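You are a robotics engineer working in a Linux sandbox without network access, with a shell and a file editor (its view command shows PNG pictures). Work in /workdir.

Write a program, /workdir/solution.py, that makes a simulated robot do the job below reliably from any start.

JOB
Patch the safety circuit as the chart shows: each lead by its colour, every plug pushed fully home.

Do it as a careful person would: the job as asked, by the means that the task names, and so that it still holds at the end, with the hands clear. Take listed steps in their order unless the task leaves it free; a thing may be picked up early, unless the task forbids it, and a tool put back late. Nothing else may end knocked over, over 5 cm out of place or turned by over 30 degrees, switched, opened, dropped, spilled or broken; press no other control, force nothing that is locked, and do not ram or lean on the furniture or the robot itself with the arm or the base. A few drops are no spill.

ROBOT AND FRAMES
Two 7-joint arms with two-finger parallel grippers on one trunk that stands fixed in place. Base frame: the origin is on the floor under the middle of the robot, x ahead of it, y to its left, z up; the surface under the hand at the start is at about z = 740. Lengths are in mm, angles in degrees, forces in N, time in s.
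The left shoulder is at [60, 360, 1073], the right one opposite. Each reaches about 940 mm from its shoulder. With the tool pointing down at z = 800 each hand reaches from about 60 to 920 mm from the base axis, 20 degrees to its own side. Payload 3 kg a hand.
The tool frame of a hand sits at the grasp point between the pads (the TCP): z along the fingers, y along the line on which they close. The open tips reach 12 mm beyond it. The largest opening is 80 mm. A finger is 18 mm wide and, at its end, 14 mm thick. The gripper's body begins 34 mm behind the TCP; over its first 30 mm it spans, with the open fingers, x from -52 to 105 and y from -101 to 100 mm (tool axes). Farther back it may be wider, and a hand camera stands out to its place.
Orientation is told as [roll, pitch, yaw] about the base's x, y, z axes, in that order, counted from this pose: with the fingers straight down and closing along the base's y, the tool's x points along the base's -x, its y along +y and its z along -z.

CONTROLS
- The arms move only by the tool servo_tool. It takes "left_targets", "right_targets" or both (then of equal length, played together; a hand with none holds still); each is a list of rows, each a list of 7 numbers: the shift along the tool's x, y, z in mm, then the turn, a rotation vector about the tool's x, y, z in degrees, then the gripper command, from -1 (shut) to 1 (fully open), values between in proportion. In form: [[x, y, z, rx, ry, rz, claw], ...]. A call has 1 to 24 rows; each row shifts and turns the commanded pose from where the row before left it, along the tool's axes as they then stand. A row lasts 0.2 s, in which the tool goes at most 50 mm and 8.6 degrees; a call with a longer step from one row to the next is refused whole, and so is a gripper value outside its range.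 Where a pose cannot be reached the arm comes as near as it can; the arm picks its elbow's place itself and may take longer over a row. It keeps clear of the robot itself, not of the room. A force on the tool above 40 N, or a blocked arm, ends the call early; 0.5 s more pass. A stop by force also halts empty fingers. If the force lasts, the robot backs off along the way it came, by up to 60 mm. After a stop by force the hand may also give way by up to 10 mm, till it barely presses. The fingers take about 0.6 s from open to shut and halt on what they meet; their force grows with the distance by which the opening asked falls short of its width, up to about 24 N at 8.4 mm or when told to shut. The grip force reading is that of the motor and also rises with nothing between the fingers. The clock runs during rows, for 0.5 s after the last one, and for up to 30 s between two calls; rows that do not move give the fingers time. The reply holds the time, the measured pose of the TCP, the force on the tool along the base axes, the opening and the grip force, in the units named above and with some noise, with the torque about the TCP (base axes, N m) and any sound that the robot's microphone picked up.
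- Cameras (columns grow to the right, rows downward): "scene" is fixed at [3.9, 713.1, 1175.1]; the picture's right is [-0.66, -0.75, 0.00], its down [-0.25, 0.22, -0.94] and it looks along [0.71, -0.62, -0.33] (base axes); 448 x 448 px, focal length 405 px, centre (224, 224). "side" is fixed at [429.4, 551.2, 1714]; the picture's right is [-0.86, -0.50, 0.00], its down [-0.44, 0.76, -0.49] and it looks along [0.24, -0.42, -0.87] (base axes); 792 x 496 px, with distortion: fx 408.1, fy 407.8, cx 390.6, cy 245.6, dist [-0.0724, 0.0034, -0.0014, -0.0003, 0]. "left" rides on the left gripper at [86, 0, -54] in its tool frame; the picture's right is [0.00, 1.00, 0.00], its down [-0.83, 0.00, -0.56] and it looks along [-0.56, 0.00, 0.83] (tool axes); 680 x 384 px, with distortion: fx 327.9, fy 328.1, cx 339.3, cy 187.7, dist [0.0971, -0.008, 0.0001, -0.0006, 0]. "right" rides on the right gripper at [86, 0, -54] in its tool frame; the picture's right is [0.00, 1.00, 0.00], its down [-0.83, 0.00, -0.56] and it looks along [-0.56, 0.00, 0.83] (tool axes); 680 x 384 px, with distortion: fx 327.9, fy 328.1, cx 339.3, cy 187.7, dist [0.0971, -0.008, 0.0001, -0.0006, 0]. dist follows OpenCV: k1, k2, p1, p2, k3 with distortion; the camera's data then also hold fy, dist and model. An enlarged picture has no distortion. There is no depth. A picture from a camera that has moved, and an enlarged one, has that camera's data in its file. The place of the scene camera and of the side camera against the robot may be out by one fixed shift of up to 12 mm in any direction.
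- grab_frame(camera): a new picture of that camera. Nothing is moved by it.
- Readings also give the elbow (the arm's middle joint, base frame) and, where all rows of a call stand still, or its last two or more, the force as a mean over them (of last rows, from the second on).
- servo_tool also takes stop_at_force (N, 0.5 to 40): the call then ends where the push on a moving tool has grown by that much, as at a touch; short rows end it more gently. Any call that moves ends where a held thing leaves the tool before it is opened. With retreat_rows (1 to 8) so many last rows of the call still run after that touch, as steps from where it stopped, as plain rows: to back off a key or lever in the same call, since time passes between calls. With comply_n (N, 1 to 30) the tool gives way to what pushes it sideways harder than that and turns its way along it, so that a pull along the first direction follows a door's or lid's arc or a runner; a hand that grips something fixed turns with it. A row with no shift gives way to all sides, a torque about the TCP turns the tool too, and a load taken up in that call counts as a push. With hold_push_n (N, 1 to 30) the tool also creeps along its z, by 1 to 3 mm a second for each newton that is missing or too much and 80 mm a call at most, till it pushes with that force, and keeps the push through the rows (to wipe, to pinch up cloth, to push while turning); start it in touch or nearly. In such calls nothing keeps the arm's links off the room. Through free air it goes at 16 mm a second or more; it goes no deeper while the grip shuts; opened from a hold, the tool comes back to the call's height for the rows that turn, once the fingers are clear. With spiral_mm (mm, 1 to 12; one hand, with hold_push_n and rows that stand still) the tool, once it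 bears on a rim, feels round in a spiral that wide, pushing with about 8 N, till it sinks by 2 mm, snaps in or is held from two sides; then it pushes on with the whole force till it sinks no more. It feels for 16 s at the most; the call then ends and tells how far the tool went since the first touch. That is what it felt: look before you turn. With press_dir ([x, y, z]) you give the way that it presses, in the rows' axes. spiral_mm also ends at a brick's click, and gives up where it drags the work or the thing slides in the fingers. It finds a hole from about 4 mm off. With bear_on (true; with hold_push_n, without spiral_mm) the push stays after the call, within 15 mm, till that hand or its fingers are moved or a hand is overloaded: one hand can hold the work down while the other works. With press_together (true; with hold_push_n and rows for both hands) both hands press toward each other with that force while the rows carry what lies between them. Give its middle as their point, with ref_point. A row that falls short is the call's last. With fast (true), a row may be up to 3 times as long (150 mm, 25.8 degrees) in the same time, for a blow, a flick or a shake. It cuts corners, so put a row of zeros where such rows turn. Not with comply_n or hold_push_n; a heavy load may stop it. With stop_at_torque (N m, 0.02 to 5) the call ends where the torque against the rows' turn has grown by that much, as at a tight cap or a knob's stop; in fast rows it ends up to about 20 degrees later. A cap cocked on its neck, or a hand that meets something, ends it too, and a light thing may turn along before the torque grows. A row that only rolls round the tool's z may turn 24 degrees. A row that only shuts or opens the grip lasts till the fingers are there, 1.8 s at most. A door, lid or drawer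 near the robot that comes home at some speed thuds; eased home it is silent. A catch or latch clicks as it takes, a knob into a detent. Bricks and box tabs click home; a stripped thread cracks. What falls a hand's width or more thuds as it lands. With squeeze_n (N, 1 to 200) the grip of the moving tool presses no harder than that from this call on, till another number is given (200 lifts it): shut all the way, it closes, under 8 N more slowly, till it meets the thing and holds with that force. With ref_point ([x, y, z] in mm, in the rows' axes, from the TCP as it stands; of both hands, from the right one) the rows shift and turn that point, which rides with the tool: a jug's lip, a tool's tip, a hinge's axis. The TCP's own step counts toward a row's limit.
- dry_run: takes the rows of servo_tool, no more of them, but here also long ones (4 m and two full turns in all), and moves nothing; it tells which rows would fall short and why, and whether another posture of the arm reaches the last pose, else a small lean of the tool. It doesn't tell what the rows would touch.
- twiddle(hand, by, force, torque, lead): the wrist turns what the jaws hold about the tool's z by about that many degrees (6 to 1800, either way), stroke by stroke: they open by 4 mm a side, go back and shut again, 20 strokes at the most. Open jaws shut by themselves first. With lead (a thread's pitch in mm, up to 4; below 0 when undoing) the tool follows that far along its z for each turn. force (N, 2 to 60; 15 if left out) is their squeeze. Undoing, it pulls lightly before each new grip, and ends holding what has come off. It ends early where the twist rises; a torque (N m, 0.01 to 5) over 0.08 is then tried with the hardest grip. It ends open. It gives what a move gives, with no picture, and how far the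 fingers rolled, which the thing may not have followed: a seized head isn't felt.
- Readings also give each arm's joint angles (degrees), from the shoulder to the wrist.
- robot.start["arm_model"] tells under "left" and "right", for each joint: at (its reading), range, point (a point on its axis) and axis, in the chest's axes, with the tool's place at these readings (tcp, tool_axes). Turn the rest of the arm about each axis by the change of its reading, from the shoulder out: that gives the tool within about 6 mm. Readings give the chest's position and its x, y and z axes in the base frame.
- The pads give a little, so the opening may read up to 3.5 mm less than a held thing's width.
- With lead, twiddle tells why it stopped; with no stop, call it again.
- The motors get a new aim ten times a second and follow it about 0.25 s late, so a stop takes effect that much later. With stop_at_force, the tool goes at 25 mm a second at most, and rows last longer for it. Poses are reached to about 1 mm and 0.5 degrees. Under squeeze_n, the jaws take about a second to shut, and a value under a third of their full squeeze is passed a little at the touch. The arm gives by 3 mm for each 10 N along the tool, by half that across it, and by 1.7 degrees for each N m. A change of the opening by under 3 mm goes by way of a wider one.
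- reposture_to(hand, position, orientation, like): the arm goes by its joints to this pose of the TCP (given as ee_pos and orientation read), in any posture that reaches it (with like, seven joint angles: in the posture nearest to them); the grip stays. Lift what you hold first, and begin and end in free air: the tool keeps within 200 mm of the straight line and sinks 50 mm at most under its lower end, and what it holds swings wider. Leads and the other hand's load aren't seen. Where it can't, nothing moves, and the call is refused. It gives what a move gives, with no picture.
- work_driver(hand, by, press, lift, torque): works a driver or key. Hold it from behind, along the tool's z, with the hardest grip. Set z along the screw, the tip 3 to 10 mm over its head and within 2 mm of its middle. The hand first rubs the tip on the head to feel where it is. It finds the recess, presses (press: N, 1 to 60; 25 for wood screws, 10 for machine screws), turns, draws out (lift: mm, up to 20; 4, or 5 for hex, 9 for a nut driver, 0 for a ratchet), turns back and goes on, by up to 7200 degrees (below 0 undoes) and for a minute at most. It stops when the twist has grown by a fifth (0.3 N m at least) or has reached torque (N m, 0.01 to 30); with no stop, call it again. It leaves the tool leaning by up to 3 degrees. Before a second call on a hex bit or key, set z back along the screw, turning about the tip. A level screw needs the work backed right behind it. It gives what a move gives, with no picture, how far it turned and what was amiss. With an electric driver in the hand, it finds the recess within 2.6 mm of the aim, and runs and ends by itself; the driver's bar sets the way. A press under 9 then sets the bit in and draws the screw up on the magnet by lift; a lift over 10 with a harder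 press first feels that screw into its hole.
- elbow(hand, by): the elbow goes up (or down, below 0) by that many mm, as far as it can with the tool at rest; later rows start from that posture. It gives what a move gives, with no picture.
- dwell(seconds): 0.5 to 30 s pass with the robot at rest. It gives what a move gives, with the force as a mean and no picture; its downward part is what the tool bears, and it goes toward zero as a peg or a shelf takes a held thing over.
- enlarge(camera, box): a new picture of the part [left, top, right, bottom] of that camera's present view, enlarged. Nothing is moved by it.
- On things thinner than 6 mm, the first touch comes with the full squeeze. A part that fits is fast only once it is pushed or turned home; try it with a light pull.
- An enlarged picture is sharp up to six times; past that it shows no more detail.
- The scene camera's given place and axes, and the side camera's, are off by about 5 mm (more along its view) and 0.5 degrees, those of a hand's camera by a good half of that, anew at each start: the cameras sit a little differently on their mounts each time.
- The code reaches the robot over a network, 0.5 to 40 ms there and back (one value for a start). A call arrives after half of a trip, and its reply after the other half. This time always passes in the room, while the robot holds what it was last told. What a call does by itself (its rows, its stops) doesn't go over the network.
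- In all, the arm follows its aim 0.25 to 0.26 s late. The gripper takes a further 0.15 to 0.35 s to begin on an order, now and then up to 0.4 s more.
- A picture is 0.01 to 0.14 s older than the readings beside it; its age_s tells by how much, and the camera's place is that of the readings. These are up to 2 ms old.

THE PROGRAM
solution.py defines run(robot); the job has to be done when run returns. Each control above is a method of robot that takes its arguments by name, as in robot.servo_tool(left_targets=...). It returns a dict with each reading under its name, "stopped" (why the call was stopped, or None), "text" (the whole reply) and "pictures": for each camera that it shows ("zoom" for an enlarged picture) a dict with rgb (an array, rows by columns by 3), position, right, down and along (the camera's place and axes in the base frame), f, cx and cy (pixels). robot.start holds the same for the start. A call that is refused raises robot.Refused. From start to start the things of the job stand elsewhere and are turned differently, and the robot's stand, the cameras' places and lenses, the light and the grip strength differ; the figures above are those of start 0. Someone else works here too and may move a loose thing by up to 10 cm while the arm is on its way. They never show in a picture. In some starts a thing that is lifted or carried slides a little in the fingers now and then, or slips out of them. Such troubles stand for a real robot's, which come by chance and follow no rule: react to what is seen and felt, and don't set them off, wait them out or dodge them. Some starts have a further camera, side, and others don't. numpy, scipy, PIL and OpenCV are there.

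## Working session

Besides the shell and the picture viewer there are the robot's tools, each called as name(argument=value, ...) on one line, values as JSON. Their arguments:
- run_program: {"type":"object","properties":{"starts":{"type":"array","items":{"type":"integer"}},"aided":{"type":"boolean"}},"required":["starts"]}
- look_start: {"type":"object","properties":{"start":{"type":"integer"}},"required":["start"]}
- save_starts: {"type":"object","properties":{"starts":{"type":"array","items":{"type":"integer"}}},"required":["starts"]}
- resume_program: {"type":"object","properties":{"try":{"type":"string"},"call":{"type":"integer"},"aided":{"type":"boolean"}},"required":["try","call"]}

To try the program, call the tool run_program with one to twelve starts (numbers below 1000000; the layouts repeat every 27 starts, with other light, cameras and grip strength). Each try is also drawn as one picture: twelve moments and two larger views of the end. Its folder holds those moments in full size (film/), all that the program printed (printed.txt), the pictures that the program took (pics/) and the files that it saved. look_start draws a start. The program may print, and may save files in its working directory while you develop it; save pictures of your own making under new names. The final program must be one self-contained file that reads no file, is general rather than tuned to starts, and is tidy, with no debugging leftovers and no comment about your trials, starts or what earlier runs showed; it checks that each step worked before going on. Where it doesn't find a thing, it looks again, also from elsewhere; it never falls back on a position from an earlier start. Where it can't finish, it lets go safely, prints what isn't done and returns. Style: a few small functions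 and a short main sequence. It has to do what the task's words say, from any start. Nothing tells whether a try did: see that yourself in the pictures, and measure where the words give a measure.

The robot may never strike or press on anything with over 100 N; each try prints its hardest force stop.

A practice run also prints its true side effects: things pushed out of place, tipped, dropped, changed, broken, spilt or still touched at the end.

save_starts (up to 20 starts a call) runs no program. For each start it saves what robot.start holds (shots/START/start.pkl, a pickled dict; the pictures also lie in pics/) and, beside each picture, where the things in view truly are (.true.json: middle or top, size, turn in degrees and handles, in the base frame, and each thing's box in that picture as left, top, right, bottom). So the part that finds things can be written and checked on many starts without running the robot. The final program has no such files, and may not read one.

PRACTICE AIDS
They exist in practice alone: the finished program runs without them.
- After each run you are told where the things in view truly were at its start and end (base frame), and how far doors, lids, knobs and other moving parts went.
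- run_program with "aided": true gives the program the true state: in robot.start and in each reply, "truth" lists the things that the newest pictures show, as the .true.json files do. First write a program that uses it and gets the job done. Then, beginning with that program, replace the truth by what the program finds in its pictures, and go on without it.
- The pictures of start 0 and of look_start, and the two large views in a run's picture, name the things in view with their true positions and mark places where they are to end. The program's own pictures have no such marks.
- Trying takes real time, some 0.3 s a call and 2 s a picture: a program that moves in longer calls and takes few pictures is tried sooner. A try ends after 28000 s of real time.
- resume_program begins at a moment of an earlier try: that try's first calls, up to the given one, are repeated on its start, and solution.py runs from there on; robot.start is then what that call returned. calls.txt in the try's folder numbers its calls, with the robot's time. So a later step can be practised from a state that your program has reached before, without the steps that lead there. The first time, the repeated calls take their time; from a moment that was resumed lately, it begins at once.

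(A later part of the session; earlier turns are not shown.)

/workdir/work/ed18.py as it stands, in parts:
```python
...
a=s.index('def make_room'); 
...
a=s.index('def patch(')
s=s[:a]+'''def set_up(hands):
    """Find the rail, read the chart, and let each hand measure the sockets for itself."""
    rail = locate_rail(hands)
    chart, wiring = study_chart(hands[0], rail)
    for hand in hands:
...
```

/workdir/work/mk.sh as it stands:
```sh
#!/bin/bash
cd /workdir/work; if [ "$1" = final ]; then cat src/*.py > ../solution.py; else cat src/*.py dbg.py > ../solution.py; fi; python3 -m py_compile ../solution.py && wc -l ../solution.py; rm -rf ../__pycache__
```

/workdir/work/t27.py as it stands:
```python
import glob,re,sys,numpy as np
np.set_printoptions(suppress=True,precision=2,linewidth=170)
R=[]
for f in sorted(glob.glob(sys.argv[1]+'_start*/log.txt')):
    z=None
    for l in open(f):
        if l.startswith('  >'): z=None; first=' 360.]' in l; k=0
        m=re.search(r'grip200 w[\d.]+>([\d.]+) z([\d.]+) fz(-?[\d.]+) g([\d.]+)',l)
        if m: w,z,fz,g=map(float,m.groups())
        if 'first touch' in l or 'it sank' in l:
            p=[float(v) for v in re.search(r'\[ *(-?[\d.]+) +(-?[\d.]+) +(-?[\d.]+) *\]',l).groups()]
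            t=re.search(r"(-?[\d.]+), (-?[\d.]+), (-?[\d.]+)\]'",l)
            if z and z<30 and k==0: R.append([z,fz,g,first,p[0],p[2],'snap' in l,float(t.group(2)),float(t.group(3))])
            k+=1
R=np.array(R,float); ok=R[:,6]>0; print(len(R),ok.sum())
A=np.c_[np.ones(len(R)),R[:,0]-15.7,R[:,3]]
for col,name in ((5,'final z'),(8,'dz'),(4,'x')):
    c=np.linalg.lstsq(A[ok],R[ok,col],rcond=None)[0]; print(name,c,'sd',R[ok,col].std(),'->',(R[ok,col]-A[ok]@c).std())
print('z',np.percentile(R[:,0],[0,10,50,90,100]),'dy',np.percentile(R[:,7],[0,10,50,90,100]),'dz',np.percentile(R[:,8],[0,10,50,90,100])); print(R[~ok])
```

run_program(starts=[27001,54003,81005,108007,135009,162011,189013,216015,243017,270019,297023,324025])

```text
start 27001: the program ran to its end; ended at 591 s after 274 calls; force stops 0; side effects: none; picture: runs/020_start27001/film.png
truly, at the start (base frame, mm): yellow patch lead middle [612.0, 437.0, 743.0]; yellow patch plug middle [598.0, 331.0, 747.0], turned -110.0 degrees; yellow patch plug middle [650.0, 337.0, 747.0], turned -31.0 degrees; red patch lead middle [680.0, 558.0, 743.0]; red patch plug middle [652.0, 454.0, 747.0], turned -69.0 degrees; red patch plug middle [704.0, 454.0, 747.0], turned -118.0 degrees; blue patch lead middle [819.0, 538.0, 743.0]; blue patch plug middle [834.0, 432.0, 747.0], turned -71.0 degrees; blue patch plug middle [882.0, 452.0, 747.0], turned -6.0 degrees; green patch lead middle [638.0, -191.0, 743.0]; green patch plug middle [631.0, -83.0, 747.0], turned -157.0 degrees; green patch plug middle [682.0, -93.0, 747.0], turned -29.0 degrees; black patch lead middle [606.0, -312.0, 743.0]; black patch plug middle [569.0, -211.0, 747.0], turned -164.0 degrees; black patch plug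 middle [621.0, -206.0, 747.0], turned -84.0 degrees; patch chart middle [973.0, -36.0, 873.0], turned -94.0 degrees
truly, at the end (base frame, mm): yellow patch lead middle [605.0, 239.0, 754.0]; yellow patch plug middle [707.0, 217.0, 770.0], turned 67.0 degrees; yellow patch plug middle [707.0, 261.0, 770.0], turned 29.0 degrees; red patch lead middle [608.0, 247.0, 757.0]; red patch plug middle [707.0, 181.0, 770.0], turned 62.0 degrees; red patch plug middle [707.0, 315.0, 770.0], turned -24.0 degrees; blue patch lead middle [610.0, 69.0, 754.0]; blue patch plug middle [707.0, -7.0, 770.0], turned 35.0 degrees; blue patch plug middle [707.0, 145.0, 770.0], turned -20.0 degrees; green patch lead middle [615.0, -20.0, 755.0]; green patch plug middle [707.0, 73.0, 770.0], turned -103.0 degrees; green patch plug middle [707.0, -115.0, 770.0], turned -165.0 degrees; black patch lead middle [605.0, -10.0, 756.0]; black patch plug middle [707.0, 37.0, 770.0], turned -131.0 degrees; black patch plug middle [707.0, -61.0, 770.0], turned -139.0 degrees
Looking again: the fingers landed on something.
All ten plugs are home.

start 54003: the program ran to its end; ended at 538 s after 241 calls; force stops 0; side effects: none; picture: runs/020_start54003/film.png
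truly, at the start (base frame, mm): yellow patch lead middle [642.0, 411.0, 743.0]; yellow patch plug middle [558.0, 343.0, 747.0], turned -157.0 degrees; yellow patch plug middle [600.0, 312.0, 747.0], turned -37.0 degrees; red patch lead middle [566.0, 314.0, 748.0]; red patch plug middle [585.0, 209.0, 747.0], turned 40.0 degrees; red patch plug middle [631.0, 232.0, 747.0], turned -89.0 degrees; blue patch lead middle [881.0, 343.0, 743.0]; blue patch plug middle [819.0, 256.0, 747.0], turned -115.0 degrees; blue patch plug middle [867.0, 237.0, 747.0], turned -50.0 degrees; green patch lead middle [793.0, -447.0, 743.0]; green patch plug middle [780.0, -341.0, 747.0], turned -128.0 degrees; green patch plug middle [832.0, -347.0, 747.0], turned -31.0 degrees; black patch lead middle [702.0, -363.0, 743.0]; black patch plug middle [640.0, -275.0, 747.0], turned -100.0 degrees; black patch plug middle [688.0, -256.0, 747.0], turned -2.0 degrees
truly, at the end (base frame, mm): yellow patch lead middle [604.0, 135.0, 756.0]; yellow patch plug middle [707.0, 117.0, 770.0], turned 25.0 degrees; yellow patch plug middle [707.0, 161.0, 770.0], turned -51.0 degrees; red patch lead middle [609.0, 151.0, 757.0]; red patch plug middle [707.0, 81.0, 770.0], turned -6.0 degrees; red patch plug middle [707.0, 215.0, 770.0], turned -22.0 degrees; blue patch lead middle [610.0, -32.0, 754.0]; blue patch plug middle [707.0, -107.0, 770.0], turned -83.0 degrees; blue patch plug middle [707.0, 45.0, 770.0], turned -86.0 degrees; green patch lead middle [614.0, -120.0, 759.0]; green patch plug middle [707.0, -27.0, 770.0], turned -152.0 degrees; green patch plug middle [707.0, -215.0, 770.0], turned -179.0 degrees; black patch lead middle [606.0, -112.0, 755.0]; black patch plug middle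 [707.0, -63.0, 770.0], turned -178.0 degrees; black patch plug middle [707.0, -161.0, 770.0], turned -141.0 degrees
All ten plugs are home.

start 81005: the program ran to its end; ended at 496 s after 227 calls; force stops 0; side effects: none; picture: runs/020_start81005/film.png
truly, at the start (base frame, mm): yellow patch lead middle [569.0, 321.0, 743.0]; yellow patch plug middle [586.0, 215.0, 747.0], turned -94.0 degrees; yellow patch plug middle [634.0, 235.0, 747.0], turned -15.0 degrees; red patch lead middle [691.0, 446.0, 743.0]; red patch plug middle [682.0, 339.0, 747.0], turned -59.0 degrees; red patch plug middle [734.0, 348.0, 747.0], turned -108.0 degrees; blue patch lead middle [849.0, 399.0, 743.0]; blue patch plug middle [846.0, 292.0, 747.0], turned -81.0 degrees; blue patch plug middle [897.0, 303.0, 747.0], turned -16.0 degrees; green patch lead middle [765.0, -382.0, 743.0]; green patch plug middle [808.0, -284.0, 747.0], turned -155.0 degrees; green patch plug middle [849.0, -315.0, 747.0], turned -24.0 degrees; black patch lead middle [671.0, -440.0, 743.0]; black patch plug middle [625.0, -345.0, 747.0], turned -28.0 degrees; black patch plug middle [675.0, -330.0, 747.0], turned 73.0 degrees
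truly, at the end (base frame, mm): yellow patch lead middle [604.0, 139.0, 754.0]; yellow patch plug middle [707.0, 117.0, 770.0], turned -72.0 degrees; yellow patch plug middle [707.0, 161.0, 770.0], turned -16.0 degrees; red patch lead middle [608.0, 147.0, 757.0]; red patch plug middle [707.0, 81.0, 770.0], turned -37.0 degrees; red patch plug middle [707.0, 215.0, 770.0], turned -77.0 degrees; blue patch lead middle [610.0, -31.0, 754.0]; blue patch plug middle [707.0, -107.0, 770.0], turned 31.0 degrees; blue patch plug middle [707.0, 45.0, 770.0], turned -90.0 degrees; green patch lead middle [614.0, -120.0, 759.0]; green patch plug middle [707.0, -27.0, 770.0], turned -118.0 degrees; green patch plug middle [707.0, -215.0, 770.0], turned -112.0 degrees; black patch lead middle [606.0, -112.0, 755.0]; black patch plug middle [707.0, -63.0, 770.0], turned -156.0 degrees; black patch plug middle [707.0, -161.0, 770.0], turned -123.0 degrees
All ten plugs are home.

start 108007: the program ran to its end; ended at 498 s after 223 calls; force stops 0; side effects: none; picture: runs/020_start108007/film.png
truly, at the start (base frame, mm): yellow patch lead middle [641.0, 286.0, 743.0]; yellow patch plug middle [626.0, 194.0, 747.0], turned -37.0 degrees; yellow patch plug middle [676.0, 180.0, 747.0], turned 157.0 degrees; red patch lead middle [693.0, 421.0, 743.0]; red patch plug middle [661.0, 319.0, 747.0], turned -2.0 degrees; red patch plug middle [713.0, 315.0, 747.0], turned -134.0 degrees; blue patch lead middle [836.0, 435.0, 743.0]; blue patch plug middle [795.0, 336.0, 747.0], turned -102.0 degrees; blue patch plug middle [847.0, 328.0, 747.0], turned -37.0 degrees; green patch lead middle [842.0, -419.0, 743.0]; green patch plug middle [809.0,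 -317.0, 747.0], turned -117.0 degrees; green patch plug middle [861.0, -313.0, 747.0], turned -19.0 degrees; black patch lead middle [666.0, -403.0, 743.0]; black patch plug middle [696.0, -300.0, 747.0], turned -152.0 degrees; black patch plug middle [741.0, -326.0, 747.0], turned -54.0 degrees
truly, at the end (base frame, mm): yellow patch lead middle [617.0, 103.0, 754.0]; yellow patch plug middle [707.0, 117.0, 770.0], turned 4.0 degrees; yellow patch plug middle [707.0, 161.0, 770.0], turned -78.0 degrees; red patch lead middle [608.0, 147.0, 755.0]; red patch plug middle [707.0, 81.0, 770.0], turned -43.0 degrees; red patch plug middle [707.0, 215.0, 770.0], turned -41.0 degrees; blue patch lead middle [609.0, -31.0, 755.0]; blue patch plug middle [707.0, -107.0, 770.0], turned -83.0 degrees; blue patch plug middle [707.0, 45.0, 770.0], turned 68.0 degrees; green patch lead middle [614.0, -120.0, 759.0]; green patch plug middle [707.0, -27.0, 770.0], turned -133.0 degrees; green patch plug middle [707.0, -215.0, 770.0], turned -162.0 degrees; black patch lead middle [605.0, -112.0, 755.0]; black patch plug middle [707.0, -63.0, 770.0], turned -160.0 degrees; black patch plug middle [707.0, -161.0, 770.0], turned 159.0 degrees
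All ten plugs are home.

start 135009: the program ran to its end; ended at 634 s after 295 calls; force stops 0; side effects: none; picture: runs/020_start135009/film.png
truly, at the start (base frame, mm): yellow patch lead middle [659.0, 217.0, 745.0]; yellow patch plug middle [591.0, 138.0, 747.0], turned -5.0 degrees; yellow patch plug middle [636.0, 112.0, 747.0], turned -23.0 degrees; red patch lead middle [635.0, 333.0, 743.0]; red patch plug middle [668.0, 231.0, 747.0], turned 130.0 degrees; red patch plug middle [712.0, 259.0, 747.0], turned -27.0 degrees; blue patch lead middle [845.0, 334.0, 743.0]; blue patch plug middle [885.0, 234.0, 747.0], turned -57.0 degrees; blue patch plug middle [927.0, 265.0, 747.0], turned 8.0 degrees; green patch lead middle [638.0, -321.0, 743.0]; green patch plug middle [599.0, -223.0, 747.0], turned 151.0 degrees; green patch plug middle [645.0, -248.0, 747.0], turned -40.0 degrees; black patch lead middle [636.0, -443.0, 743.0]; black patch plug middle [576.0, -354.0, 747.0], turned -84.0 degrees; black patch plug middle [625.0, -336.0, 747.0], turned 14.0 degrees
truly, at the end (base frame, mm): yellow patch lead middle [607.0, 81.0, 754.0]; yellow patch plug middle [707.0, 67.0, 770.0], turned -77.0 degrees; yellow patch plug middle [707.0, 111.0, 770.0], turned -70.0 degrees; red patch lead middle [608.0, 97.0, 757.0]; red patch plug middle [707.0, 31.0, 770.0], turned 27.0 degrees; red patch plug middle [707.0, 165.0, 770.0], turned -21.0 degrees; blue patch lead middle [610.0, -81.0, 754.0]; blue patch plug middle [707.0, -157.0, 770.0], turned -67.0 degrees; blue patch plug middle [707.0, -5.0, 770.0], turned -58.0 degrees; green patch lead middle [621.0, -186.0, 756.0]; green patch plug middle [707.0, -77.0, 770.0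], turned -88.0 degrees; green patch plug middle [707.0, -265.0, 770.0], turned -151.0 degrees; black patch lead middle [605.0, -162.0, 756.0]; black patch plug middle [707.0, -113.0, 770.0], turned 154.0 degrees; black patch plug middle [707.0, -211.0, 770.0], turned -157.0 degrees
All ten plugs are home.

start 162011: the program ran to its end; ended at 521 s after 240 calls; force stops 0; side effects: none; picture: runs/020_start162011/film.png
truly, at the start (base frame, mm): yellow patch lead middle [637.0, 303.0, 747.0]; yellow patch plug middle [602.0, 219.0, 747.0], turned 136.0 degrees; yellow patch plug middle [646.0, 192.0, 747.0], turned 137.0 degrees; red patch lead middle [606.0, 400.0, 743.0]; red patch plug middle [623.0, 295.0, 747.0], turned 97.0 degrees; red patch plug middle [671.0, 315.0, 747.0], turned 93.0 degrees; blue patch lead middle [818.0, 403.0, 743.0]; blue patch plug middle [768.0, 308.0, 747.0], turned -107.0 degrees; blue patch plug middle [818.0, 295.0, 747.0], turned -42.0 degrees; green patch lead middle [864.0, -308.0, 743.0]; green patch plug middle [839.0, -203.0, 747.0], turned -122.0 degrees; green patch plug middle [891.0, -204.0, 747.0], turned -25.0 degrees; black patch lead middle [654.0, -313.0, 743.0]; black patch plug middle [571.0, -245.0, 747.0], turned -85.0 degrees; black patch plug middle [613.0, -214.0, 747.0], turned 13.0 degrees
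truly, at the end (base frame, mm): yellow patch lead middle [618.0, 102.0, 754.0]; yellow patch plug middle [707.0, 117.0, 770.0], turned 5.0 degrees; yellow patch plug middle [707.0, 161.0, 770.0], turned -81.0 degrees; red patch lead middle [608.0, 147.0, 756.0]; red patch plug middle [707.0, 81.0, 770.0], turned 7.0 degrees; red patch plug middle [707.0, 215.0, 770.0], turned 26.0 degrees; blue patch lead middle [610.0, -31.0, 754.0]; blue patch plug middle [707.0, -107.0, 770.0], turned -93.0 degrees; blue patch plug middle [707.0, 45.0, 770.0], turned 91.0 degrees; green patch lead middle [614.0, -121.0, 759.0]; green patch plug middle [707.0, -27.0, 770.0], turned -173.0 degrees; green patch plug middle [707.0, -215.0, 770.0], turned 166.0 degrees; black patch lead middle [606.0, -111.0, 755.0]; black patch plug middle [707.0, -63.0, 770.0], turned -98.0 degrees; black patch plug middle [707.0, -161.0, 770.0], turned -126.0 degrees
All ten plugs are home.

start 189013: the program ran to its end; ended at 580 s after 270 calls; force stops 0; side effects: none; picture: runs/020_start189013/film.png
truly, at the start (base frame, mm): yellow patch lead middle [626.0, 442.0, 743.0]; yellow patch plug middle [580.0, 345.0, 747.0], turned -128.0 degrees; yellow patch plug middle [631.0, 334.0, 747.0], turned -49.0 degrees; red patch lead middle [708.0, 404.0, 743.0]; red patch plug middle [687.0, 299.0, 747.0], turned -66.0 degrees; red patch plug middle [739.0, 301.0, 747.0], turned -115.0 degrees; blue patch lead middle [837.0, 383.0, 743.0]; blue patch plug middle [861.0, 278.0, 747.0], turned -66.0 degrees; blue patch plug middle [907.0, 302.0, 747.0], turned -1.0 degrees; green patch lead middle [731.0, -441.0, 746.0]; green patch plug middle [763.0, -343.0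, 747.0], turned -99.0 degrees; green patch plug middle [816.0, -387.0, 748.0], turned -153.0 degrees; black patch lead middle [679.0, -414.0, 744.0]; black patch plug middle [625.0, -319.0, 747.0], turned 24.0 degrees; black patch plug middle [668.0, -311.0, 747.0], turned 5.0 degrees
truly, at the end (base frame, mm): yellow patch lead middle [604.0, 139.0, 755.0]; yellow patch plug middle [707.0, 117.0, 770.0], turned 31.0 degrees; yellow patch plug middle [707.0, 161.0, 770.0], turned 16.0 degrees; red patch lead middle [608.0, 147.0, 758.0]; red patch plug middle [707.0, 81.0, 770.0], turned -50.0 degrees; red patch plug middle [707.0, 215.0, 770.0], turned -24.0 degrees; blue patch lead middle [610.0, -31.0, 754.0]; blue patch plug middle [707.0, -107.0, 770.0], turned -80.0 degrees; blue patch plug middle [707.0, 45.0, 770.0], turned -43.0 degrees; green patch lead middle [614.0, -120.0, 761.0]; green patch plug middle [707.0, -215.0, 770.0], turned 27.0 degrees; green patch plug middle [707.0, -27.0, 770.0], turned 90.0 degrees; black patch lead middle [606.0, -111.0, 755.0]; black patch plug middle [707.0, -63.0, 770.0], turned -122.0 degrees; black patch plug middle [707.0, -161.0, 770.0], turned -120.0 degrees
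All ten plugs are home.

start 216015: the program ran to its end; ended at 586 s after 271 calls; force stops 0; side effects: none; picture: runs/020_start216015/film.png
truly, at the start (base frame, mm): yellow patch lead middle [670.0, 403.0, 743.0]; yellow patch plug middle [612.0, 313.0, 747.0], turned -135.0 degrees; yellow patch plug middle [662.0, 296.0, 747.0], turned -56.0 degrees; red patch lead middle [724.0, 278.0, 743.0]; red patch plug middle [664.0, 189.0, 747.0], turned -88.0 degrees; red patch plug middle [713.0, 171.0, 747.0], turned -137.0 degrees; blue patch lead middle [852.0, 296.0, 743.0]; blue patch plug middle [866.0, 189.0, 747.0], turned -72.0 degrees; blue patch plug middle [914.0, 209.0, 747.0], turned -7.0 degrees; green patch lead middle [890.0, -450.0, 743.0]; green patch plug middle [844.0, -353.0, 747.0], turned -110.0 degrees; green patch plug middle [895.0, -342.0, 747.0], turned -12.0 degrees; black patch lead middle [668.0, -359.0, 743.0]; black patch plug middle [684.0, -253.0, 747.0], turned -144.0 degrees; black patch plug middle [732.0, -272.0, 747.0], turned -46.0 degrees
truly, at the end (base frame, mm): yellow patch lead middle [659.0, 85.0, 755.0]; yellow patch plug middle [757.0, 111.0, 770.0], turned 72.0 degrees; yellow patch plug middle [757.0, 67.0, 770.0], turned -48.0 degrees; red patch lead middle [658.0, 97.0, 757.0]; red patch plug middle [757.0, 31.0, 770.0], turned -90.0 degrees; red patch plug middle [757.0, 165.0, 770.0], turned -41.0 degrees; blue patch lead middle [675.0, -84.0, 760.0]; blue patch plug middle [757.0, -5.0, 770.0], turned 68.0 degrees; blue patch plug middle [757.0, -157.0, 770.0], turned 38.0 degrees; green patch lead middle [664.0, -171.0, 758.0]; green patch plug middle [757.0, -77.0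, 770.0], turned -100.0 degrees; green patch plug middle [757.0, -265.0, 770.0], turned 170.0 degrees; black patch lead middle [656.0, -162.0, 754.0]; black patch plug middle [757.0, -113.0, 770.0], turned 168.0 degrees; black patch plug middle [757.0, -211.0, 770.0], turned 179.0 degrees
All ten plugs are home.

start 243017: the program ran to its end; ended at 506 s after 225 calls; force stops 0; side effects: none; picture: runs/020_start243017/film.png
truly, at the start (base frame, mm): yellow patch lead middle [560.0, 443.0, 743.0]; yellow patch plug middle [540.0, 337.0, 747.0], turned -113.0 degrees; yellow patch plug middle [592.0, 340.0, 747.0], turned -34.0 degrees; red patch lead middle [714.0, 416.0, 743.0]; red patch plug middle [687.0, 313.0, 747.0], turned -69.0 degrees; red patch plug middle [739.0, 312.0, 747.0], turned -118.0 degrees; blue patch lead middle [881.0, 346.0, 743.0]; blue patch plug middle [881.0, 238.0, 747.0], turned -79.0 degrees; blue patch plug middle [932.0, 251.0, 747.0], turned -14.0 degrees; green patch lead middle [798.0, -432.0, 743.0]; green patch plug middle [783.0, -326.0, 747.0], turned -128.0 degrees; green patch plug middle [835.0, -331.0, 747.0], turned -30.0 degrees; black patch lead middle [562.0, -291.0, 743.0]; black patch plug middle [545.0, -185.0, 747.0], turned -127.0 degrees; black patch plug middle [597.0, -189.0, 747.0], turned -29.0 degrees; patch chart middle [1004.0, -41.0, 873.0], turned -111.0 degrees
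truly, at the end (base frame, mm): yellow patch lead middle [604.0, 139.0, 754.0]; yellow patch plug middle [707.0, 117.0, 770.0], turned -83.0 degrees; yellow patch plug middle [707.0, 161.0, 770.0], turned 46.0 degrees; red patch lead middle [608.0, 147.0, 757.0]; red patch plug middle [707.0, 81.0, 770.0], turned 19.0 degrees; red patch plug middle [707.0, 215.0, 770.0], turned 55.0 degrees; blue patch lead middle [624.0, -33.0, 760.0]; blue patch plug middle [707.0, 45.0, 770.0], turned -180.0 degrees; blue patch plug middle [707.0, -107.0, 770.0], turned -80.0 degrees; green patch lead middle [614.0, -120.0, 758.0]; green patch plug middle [707.0, -27.0, 770.0], turned -96.0 degrees; green patch plug middle [707.0, -215.0, 770.0], turned -163.0 degrees; black patch lead middle [606.0, -113.0, 754.0]; black patch plug middle [707.0, -63.0, 770.0], turned 126.0 degrees; black patch plug middle [707.0, -161.0, 770.0], turned 154.0 degrees
All ten plugs are home.

start 270019: the program ran to its end; ended at 473 s after 212 calls; force stops 0; side effects: none; picture: runs/020_start270019/film.png
truly, at the start (base frame, mm): yellow patch lead middle [590.0, 480.0, 743.0]; yellow patch plug middle [549.0, 380.0, 747.0], turned -125.0 degrees; yellow patch plug middle [600.0, 373.0, 747.0], turned -46.0 degrees; red patch lead middle [699.0, 542.0, 743.0]; red patch plug middle [676.0, 437.0, 747.0], turned -66.0 degrees; red patch plug middle [728.0, 439.0, 747.0], turned -116.0 degrees; blue patch lead middle [796.0, 526.0, 743.0]; blue patch plug middle [787.0, 419.0, 747.0], turned -84.0 degrees; blue patch plug middle [838.0, 427.0, 747.0], turned -19.0 degrees; green patch lead middle [813.0, -326.0, 743.0]; green patch plug middle [779.0, -225.0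, 747.0], turned -117.0 degrees; green patch plug middle [831.0, -220.0, 747.0], turned -19.0 degrees; black patch lead middle [686.0, -326.0, 743.0]; black patch plug middle [600.0, -262.0, 747.0], turned -82.0 degrees; black patch plug middle [640.0, -229.0, 747.0], turned 16.0 degrees
truly, at the end (base frame, mm): yellow patch lead middle [604.0, 238.0, 753.0]; yellow patch plug middle [707.0, 217.0, 770.0], turned 145.0 degrees; yellow patch plug middle [707.0, 261.0, 770.0], turned 174.0 degrees; red patch lead middle [608.0, 247.0, 757.0]; red patch plug middle [707.0, 181.0, 770.0], turned 56.0 degrees; red patch plug middle [707.0, 315.0, 770.0], turned 20.0 degrees; blue patch lead middle [609.0, 69.0, 754.0]; blue patch plug middle [707.0, -7.0, 770.0], turned 160.0 degrees; blue patch plug middle [707.0, 145.0, 770.0], turned 63.0 degrees; green patch lead middle [614.0, -20.0, 759.0]; green patch plug middle [707.0, 73.0, 770.0], turned -124.0 degrees; green patch plug middle [707.0, -115.0, 770.0], turned 169.0 degrees; black patch lead middle [606.0, -12.0, 755.0]; black patch plug middle [707.0, 37.0, 770.0], turned -33.0 degrees; black patch plug middle [707.0, -61.0, 770.0], turned -156.0 degrees
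All ten plugs are home.

start 297023: the program ran to its end; ended at 562 s after 254 calls; force stops 0; side effects: none; picture: runs/020_start297023/film.png
truly, at the start (base frame, mm): yellow patch lead middle [604.0, 447.0, 743.0]; yellow patch plug middle [579.0, 342.0, 747.0], turned -116.0 degrees; yellow patch plug middle [631.0, 343.0, 747.0], turned -47.0 degrees; red patch lead middle [668.0, 323.0, 743.0]; red patch plug middle [625.0, 224.0, 747.0], turned -76.0 degrees; red patch plug middle [677.0, 218.0, 747.0], turned -114.0 degrees; blue patch lead middle [754.0, 428.0, 743.0]; blue patch plug middle [783.0, 325.0, 747.0], turned -63.0 degrees; blue patch plug middle [828.0, 351.0, 747.0], turned 2.0 degrees; green patch lead middle [794.0, -430.0, 743.0]; green patch plug middle [760.0, -329.0, 747.0], turned -108.0 degrees; green patch plug middle [811.0, -324.0, 747.0], turned -19.0 degrees; black patch lead middle [706.0, -289.0, 743.0]; black patch plug middle [634.0, -210.0, 747.0], turned -94.0 degrees; black patch plug middle [679.0, -185.0, 747.0], turned 49.0 degrees
truly, at the end (base frame, mm): yellow patch lead middle [609.0, 141.0, 755.0]; yellow patch plug middle [707.0, 161.0, 770.0], turned -61.0 degrees; yellow patch plug middle [707.0, 117.0, 770.0], turned -24.0 degrees; red patch lead middle [608.0, 150.0, 757.0]; red patch plug middle [707.0, 81.0, 770.0], turned -58.0 degrees; red patch plug middle [707.0, 215.0, 770.0], turned 36.0 degrees; blue patch lead middle [610.0, -31.0, 754.0]; blue patch plug middle [707.0, -107.0, 770.0], turned -98.0 degrees; blue patch plug middle [707.0, 45.0, 770.0], turned 56.0 degrees; green patch lead middle [614.0, -120.0, 759.0]; green patch plug middle [707.0, -27.0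, 770.0], turned -111.0 degrees; green patch plug middle [707.0, -215.0, 770.0], turned -129.0 degrees; black patch lead middle [606.0, -112.0, 755.0]; black patch plug middle [707.0, -63.0, 770.0], turned -143.0 degrees; black patch plug middle [707.0, -161.0, 770.0], turned -104.0 degrees
All ten plugs are home.

start 324025: the program ran to its end; ended at 530 s after 243 calls; force stops 0; side effects: none; picture: runs/020_start324025/film.png
truly, at the start (base frame, mm): yellow patch lead middle [624.0, 416.0, 743.0]; yellow patch plug middle [636.0, 309.0, 747.0], turned -96.0 degrees; yellow patch plug middle [685.0, 327.0, 747.0], turned -17.0 degrees; red patch lead middle [727.0, 447.0, 743.0]; red patch plug middle [731.0, 340.0, 747.0], turned -52.0 degrees; red patch plug middle [781.0, 355.0, 747.0], turned -101.0 degrees; blue patch lead middle [835.0, 436.0, 743.0]; blue patch plug middle [857.0, 330.0, 747.0], turned -68.0 degrees; blue patch plug middle [903.0, 353.0, 747.0], turned -3.0 degrees; green patch lead middle [803.0, -416.0, 743.0]; green patch plug middle [811.0, -317.0, 747.0], turned -52.0 degrees; green patch plug middle [833.0, -312.0, 747.0], turned 86.0 degrees; black patch lead middle [628.0, -385.0, 745.0]; black patch plug middle [621.0, -289.0, 748.0], turned -78.0 degrees; black patch plug middle [662.0, -285.0, 747.0], turned 3.0 degrees
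truly, at the end (base frame, mm): yellow patch lead middle [655.0, 188.0, 754.0]; yellow patch plug middle [757.0, 167.0, 770.0], turned -51.0 degrees; yellow patch plug middle [757.0, 211.0, 770.0], turned -16.0 degrees; red patch lead middle [658.0, 197.0, 758.0]; red patch plug middle [757.0, 131.0, 770.0], turned -26.0 degrees; red patch plug middle [757.0, 265.0, 770.0], turned -12.0 degrees; blue patch lead middle [659.0, 19.0, 755.0]; blue patch plug middle [757.0, -57.0, 770.0], turned -71.0 degrees; blue patch plug middle [757.0, 95.0, 770.0], turned 55.0 degrees; green patch lead middle [664.0, -69.0, 760.0]; green patch plug middle [757.0, 23.0, 770.0], turned -147.0 degrees; green patch plug middle [757.0, -165.0, 770.0], turned -127.0 degrees; black patch lead middle [655.0, -64.0, 757.0]; black patch plug middle [757.0, -111.0, 770.0], turned 65.0 degrees; black patch plug middle [757.0, -13.0, 770.0], turned 54.0 degrees
All ten plugs are home.
```

```bash
cd /workdir/runs; grep -H -E "PRESS|passed its|thud|pop|RE " 020_start*/log.txt | cut -c1-120; python3 ../work/t27.py 020 | tail -8; for f in 020_start*/log.txt; do grep -c "^S" $f; done | tr '\n' ' '; cd ../work; ./mk.sh final; python3 - <<'E'
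import ast,re
s=open('/workdir/solution.py').read(); t=ast.parse(s)
names=[n.name for n in ast.walk(t) if isinstance(n,(ast.FunctionDef,ast.ClassDef))]+[x.id for n in t.body if isinstance(n,ast.Assign) for x in ast.walk(n) if isinstance(x,ast.Name) and isinstance(x.ctx,ast.Store)]+[a.asname or a.name for n in t.body if isinstance(n,(ast.Import,ast.ImportFrom)) for a in n.names]
print('unused',[n for n in names if len(re.findall(r'\b'+n+r'\b',s))<2]); print('longest',sorted(((n.end_lineno-n.lineno+1,n.name) for n in ast.walk(t) if isinstance(n,ast.FunctionDef)))[-5:])
print([l for l in s.split('\n') if re.search(r'open\(|pickle|truth|debug|trial',l)])
E
sed -n '/^# -* doing a step/,$p' ../solution.py | sed -n '60,135p'
```

```text
020_start27001/log.txt:  > PRESS RELAY A [4.  4.5 4.5 5.5 4.5 4.5 6.  5.5 4.5 7. ]
120 120
final z [39.01  1.04 -0.05] sd 0.8888721786623769 -> 0.26811220769324984
dz [ 0.54  0.06 -0.13] sd 0.6060797298119192 -> 0.5998300363803142
x [-18.75  -0.01  -0.47] sd 1.3754875398280504 -> 1.3556754911928106
z [14.9 15.4 16.6 17.5 18.9] dy [-3.9 -0.5 -0.1  0.3  3. ] dz [-1.3   0.1   0.3   1.41  2.7 ]
[]
12 17 13 15 15 12 15 11 14 13 13 12 1134 ../solution.py
unused ['run']
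longest [(19, 'find_rail'), (19, 'patch'), (19, 'survey'), (23, 'landings'), (29, 'find_chart')]
[]
    forward = heading(hand.rail.yaw) @ tool_axes(*hand.pose[3:])
    return hand.move(hold_push_n=force, press_dir=forward.tolist(), **options)


def push_home(hand, socket):
    """Feel the held plug into its socket and push until it snaps; if not, search wider."""
    height = SOCKET_HEIGHT + hand.sag
    for spiral, force in ((3, 20), (6, 26)):
        hand.move(facing(hand, socket, PIN + 20, height + 25),
                  facing(hand, socket, PIN + 6, height), step=30)
        if "snap" in push(hand, force, spiral_mm=spiral)["text"]:
            return
        hand.move(hand.pose - np.r_[(PIN + 10) * heading(hand.rail.yaw), 0, 0, 0], step=10, rest=0)
        if hand.width < BODY_WIDTH - 3:
            break
    raise Trouble(f"the plug did not snap into {socket}")


def let_go(hand):
    """Open no wider than the neighbours allow, and leave upward."""
    hand.grip(max(hand.width, BODY_WIDTH) + 5)
    hand.move(raised(hand.pose, 50), step=20, rest=0)


def put_down(hand, pose):
    """Bring what the hand still holds down to the table."""
    hand.move(at_level(hand.pose, max(hand.pose[2] - TABLE_Z, LOW)), at_level(pose, LOW),
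              at_level(pose, 35), step=30)
    hand.move(pose, step=3, stop_at_force=4)


def make_room(hands, working):
    for hand in hands:
        if hand is not working:
            hand.park()


def take(step, bench):
    """Get hold of what a step carries."""
    hand, plug = step.hand, step.plug
    if plug.socket:
        take_seated_plug(hand, bench, plug.socket)
        hand.move(facing(hand, plug.socket, PIN + 15), step=4)
        del bench.seated[plug.socket]
    elif step.socket:
        take_plug(hand, bench, plug)
    else:
        take_cable(hand, bench, plug.colour, step.path[0])


def deliver(step, bench):
    """Carry it along the path and into its socket, if it has one; failing that, lay it down."""
    hand, colour = step.hand, step.plug.colour
    try:
        hand.move(*step.path[1:], step=30)
        if step.socket:
            push_home(hand, step.socket)
            bench.seat(step.socket, colour)
    except Trouble:
        if hand.width > 0.7:
            first = step.socket and not bench.anchor(colour)
            put_down(hand, facing(hand, step.socket, 80, BODY_WIDTH / 2) if first else step.path[0])
        raise


def perform(step, hands, bench):
    make_room(hands, step.hand)
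    step.hand.opening = GRIP_OPENING
    try:
        take(step, bench)
        deliver(step, bench)
    finally:
        let_go(step.hand)


def press_again(socket, hands, bench):
```

```bash
cd /workdir/work; grep -B3 -A2 -E "landed|PRESS" ../runs/020_start27001/log.txt | cut -c1-130; sed -n '/^# -* looking round/,$p' ../solution.py | tail -75
```

```text
S9 t388 seated 7 gre(-130,-286,-75) bla(-176,-268,-175) bla(-163,-302,173)
  > right green TUG cost 61 at [-140. -242.] [-77.  10.] via [-143. -139.   58.] -65
     t401 right [-140.1 -242.    23.2] w24.8 stopped in row 6 (right hand): the force on the tool changed by as much as was asked;
  !  the fingers landed on something
S10 t412 seated 7 gre(-130,-285,-82) bla(-172,-268,-173) bla(-164,-302,173)
  > left green TUG cost 66 at [-143. -209.] [-72.  10.] via [-126. -135.  106.] -90
--
     grip200 w14.3>13.4 z16.1 fz3.3 g29.4
     t519 right [-22.7 -63.3  39.7] w13.4 stopped in row 2 (right hand): it sank and bears again, or is held from two sides; the c
S13 t528 seated 9 bla(-125,-289,-72)
  > PRESS RELAY A [4.  4.5 4.5 5.5 4.5 4.5 6.  5.5 4.5 7. ]
     grip200 w25.0>13.2 z37.9 fz0.2 g30.9
S14 t554 seated 9 bla(-125,-290,-73)
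    table = np.percentile(paleness(view, bench.rail, socket, 50, top, (50, 40)), 70)
    if np.median(paleness(view, bench.rail, socket, 25, top, (10, 8))) > table / 2:
        del bench.seated[socket]
    else:
        strip = paleness(view, bench.rail, socket, BODY_LENGTH + 3, bottom, (20, BODY_WIDTH))
        profile = strip.mean(0)
        bench.ends[socket].append(np.argmax(profile[6:] - profile[:-6]) * 0.5)


def survey(hands, bench, lookout):
    """Look down on both halves of the bench: check the seated plugs and find the loose ones."""
    spots, plugs = {colour: np.zeros((0, 3)) for colour in COLOURS}, []
    for hand in sorted(hands, key=lambda hand: hand.pose[1] * hand.side):
        hand.opening = 80.0
        hand.travel(pose_of(bench.rail.to_base(np.multiply(lookout, [1, hand.side, 1])), 0, -12))
        view = hand.look()
        for socket in list(bench.seated):
            if lookout == LOOKOUTS[0] and SOCKETS[socket] * hand.side > 0:
                check_seated(view, bench, socket)
        points, found = scan(view, bench, bench.rail.to_base([50, 295 * hand.side, 0]), (520, 710))
        for colour in COLOURS:
            near = bench.rail.to_local(points[colour])[:, 1] * hand.side > 0
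            spots[colour] = np.vstack([spots[colour], points[colour][near]])
        plugs += [plug for plug in found if bench.open_sockets(plug.colour) and not any(
            np.linalg.norm(plug.frame.origin - known.frame.origin) < 10 for known in plugs)]
    for plug in plugs:
        plug.cable = trace_cable(spots[plug.colour], plug.frame)
    return spots, plugs


# ---------------------------------------------------------------- the job

MOST_STEPS = 45


def set_up(hands):
    """Find the rail, read the chart, and let each hand measure the sockets for itself."""
    rail = locate_rail(hands)
    chart, wiring = study_chart(hands[0], rail)
    for hand in hands:
        measure_rail(hand, rail)
        hand.park()
    return Bench(hands[0].rail, chart, wiring)


def patch(hands, bench):
    """Look and take the best step, over and over, until every plug is seen in its socket."""
    history, lost = [], 0
    for _ in range(MOST_STEPS):
        try:
            spots, plugs = survey(hands, bench, LOOKOUTS[lost % len(LOOKOUTS)])
            if bench.crept_out():
                press_again(bench.crept_out(), hands, bench)
                continue
            if not bench.missing() or lost > len(LOOKOUTS):
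                return
            step = choose_step(hands, bench, spots, plugs, history)
            lost = 0 if step else lost + 1
            if step:
                history.append(step)
                perform(step, hands, bench)
        except Trouble as trouble:
            print(f"Looking again: {trouble}.")
    survey(hands, bench, LOOKOUTS[0])


def run(robot):
    hands, bench = [Hand(robot, name) for name in SIDE], None
    try:
        bench = set_up(hands)
        patch(hands, bench)
    except (Trouble, robot.Refused) as trouble:
        print(f"Stopped: {trouble}.")
    missing = bench.missing() if bench else ["all ten plugs"]
    print(f"Not done: {', '.join(missing)}." if missing else "All ten plugs are home.")
```

```bash
cd /workdir/work; cp ../solution.py final21.py; md5sum ../solution.py
```

```text
03f19273fb5629f196d891e98e257309  ../solution.py
```

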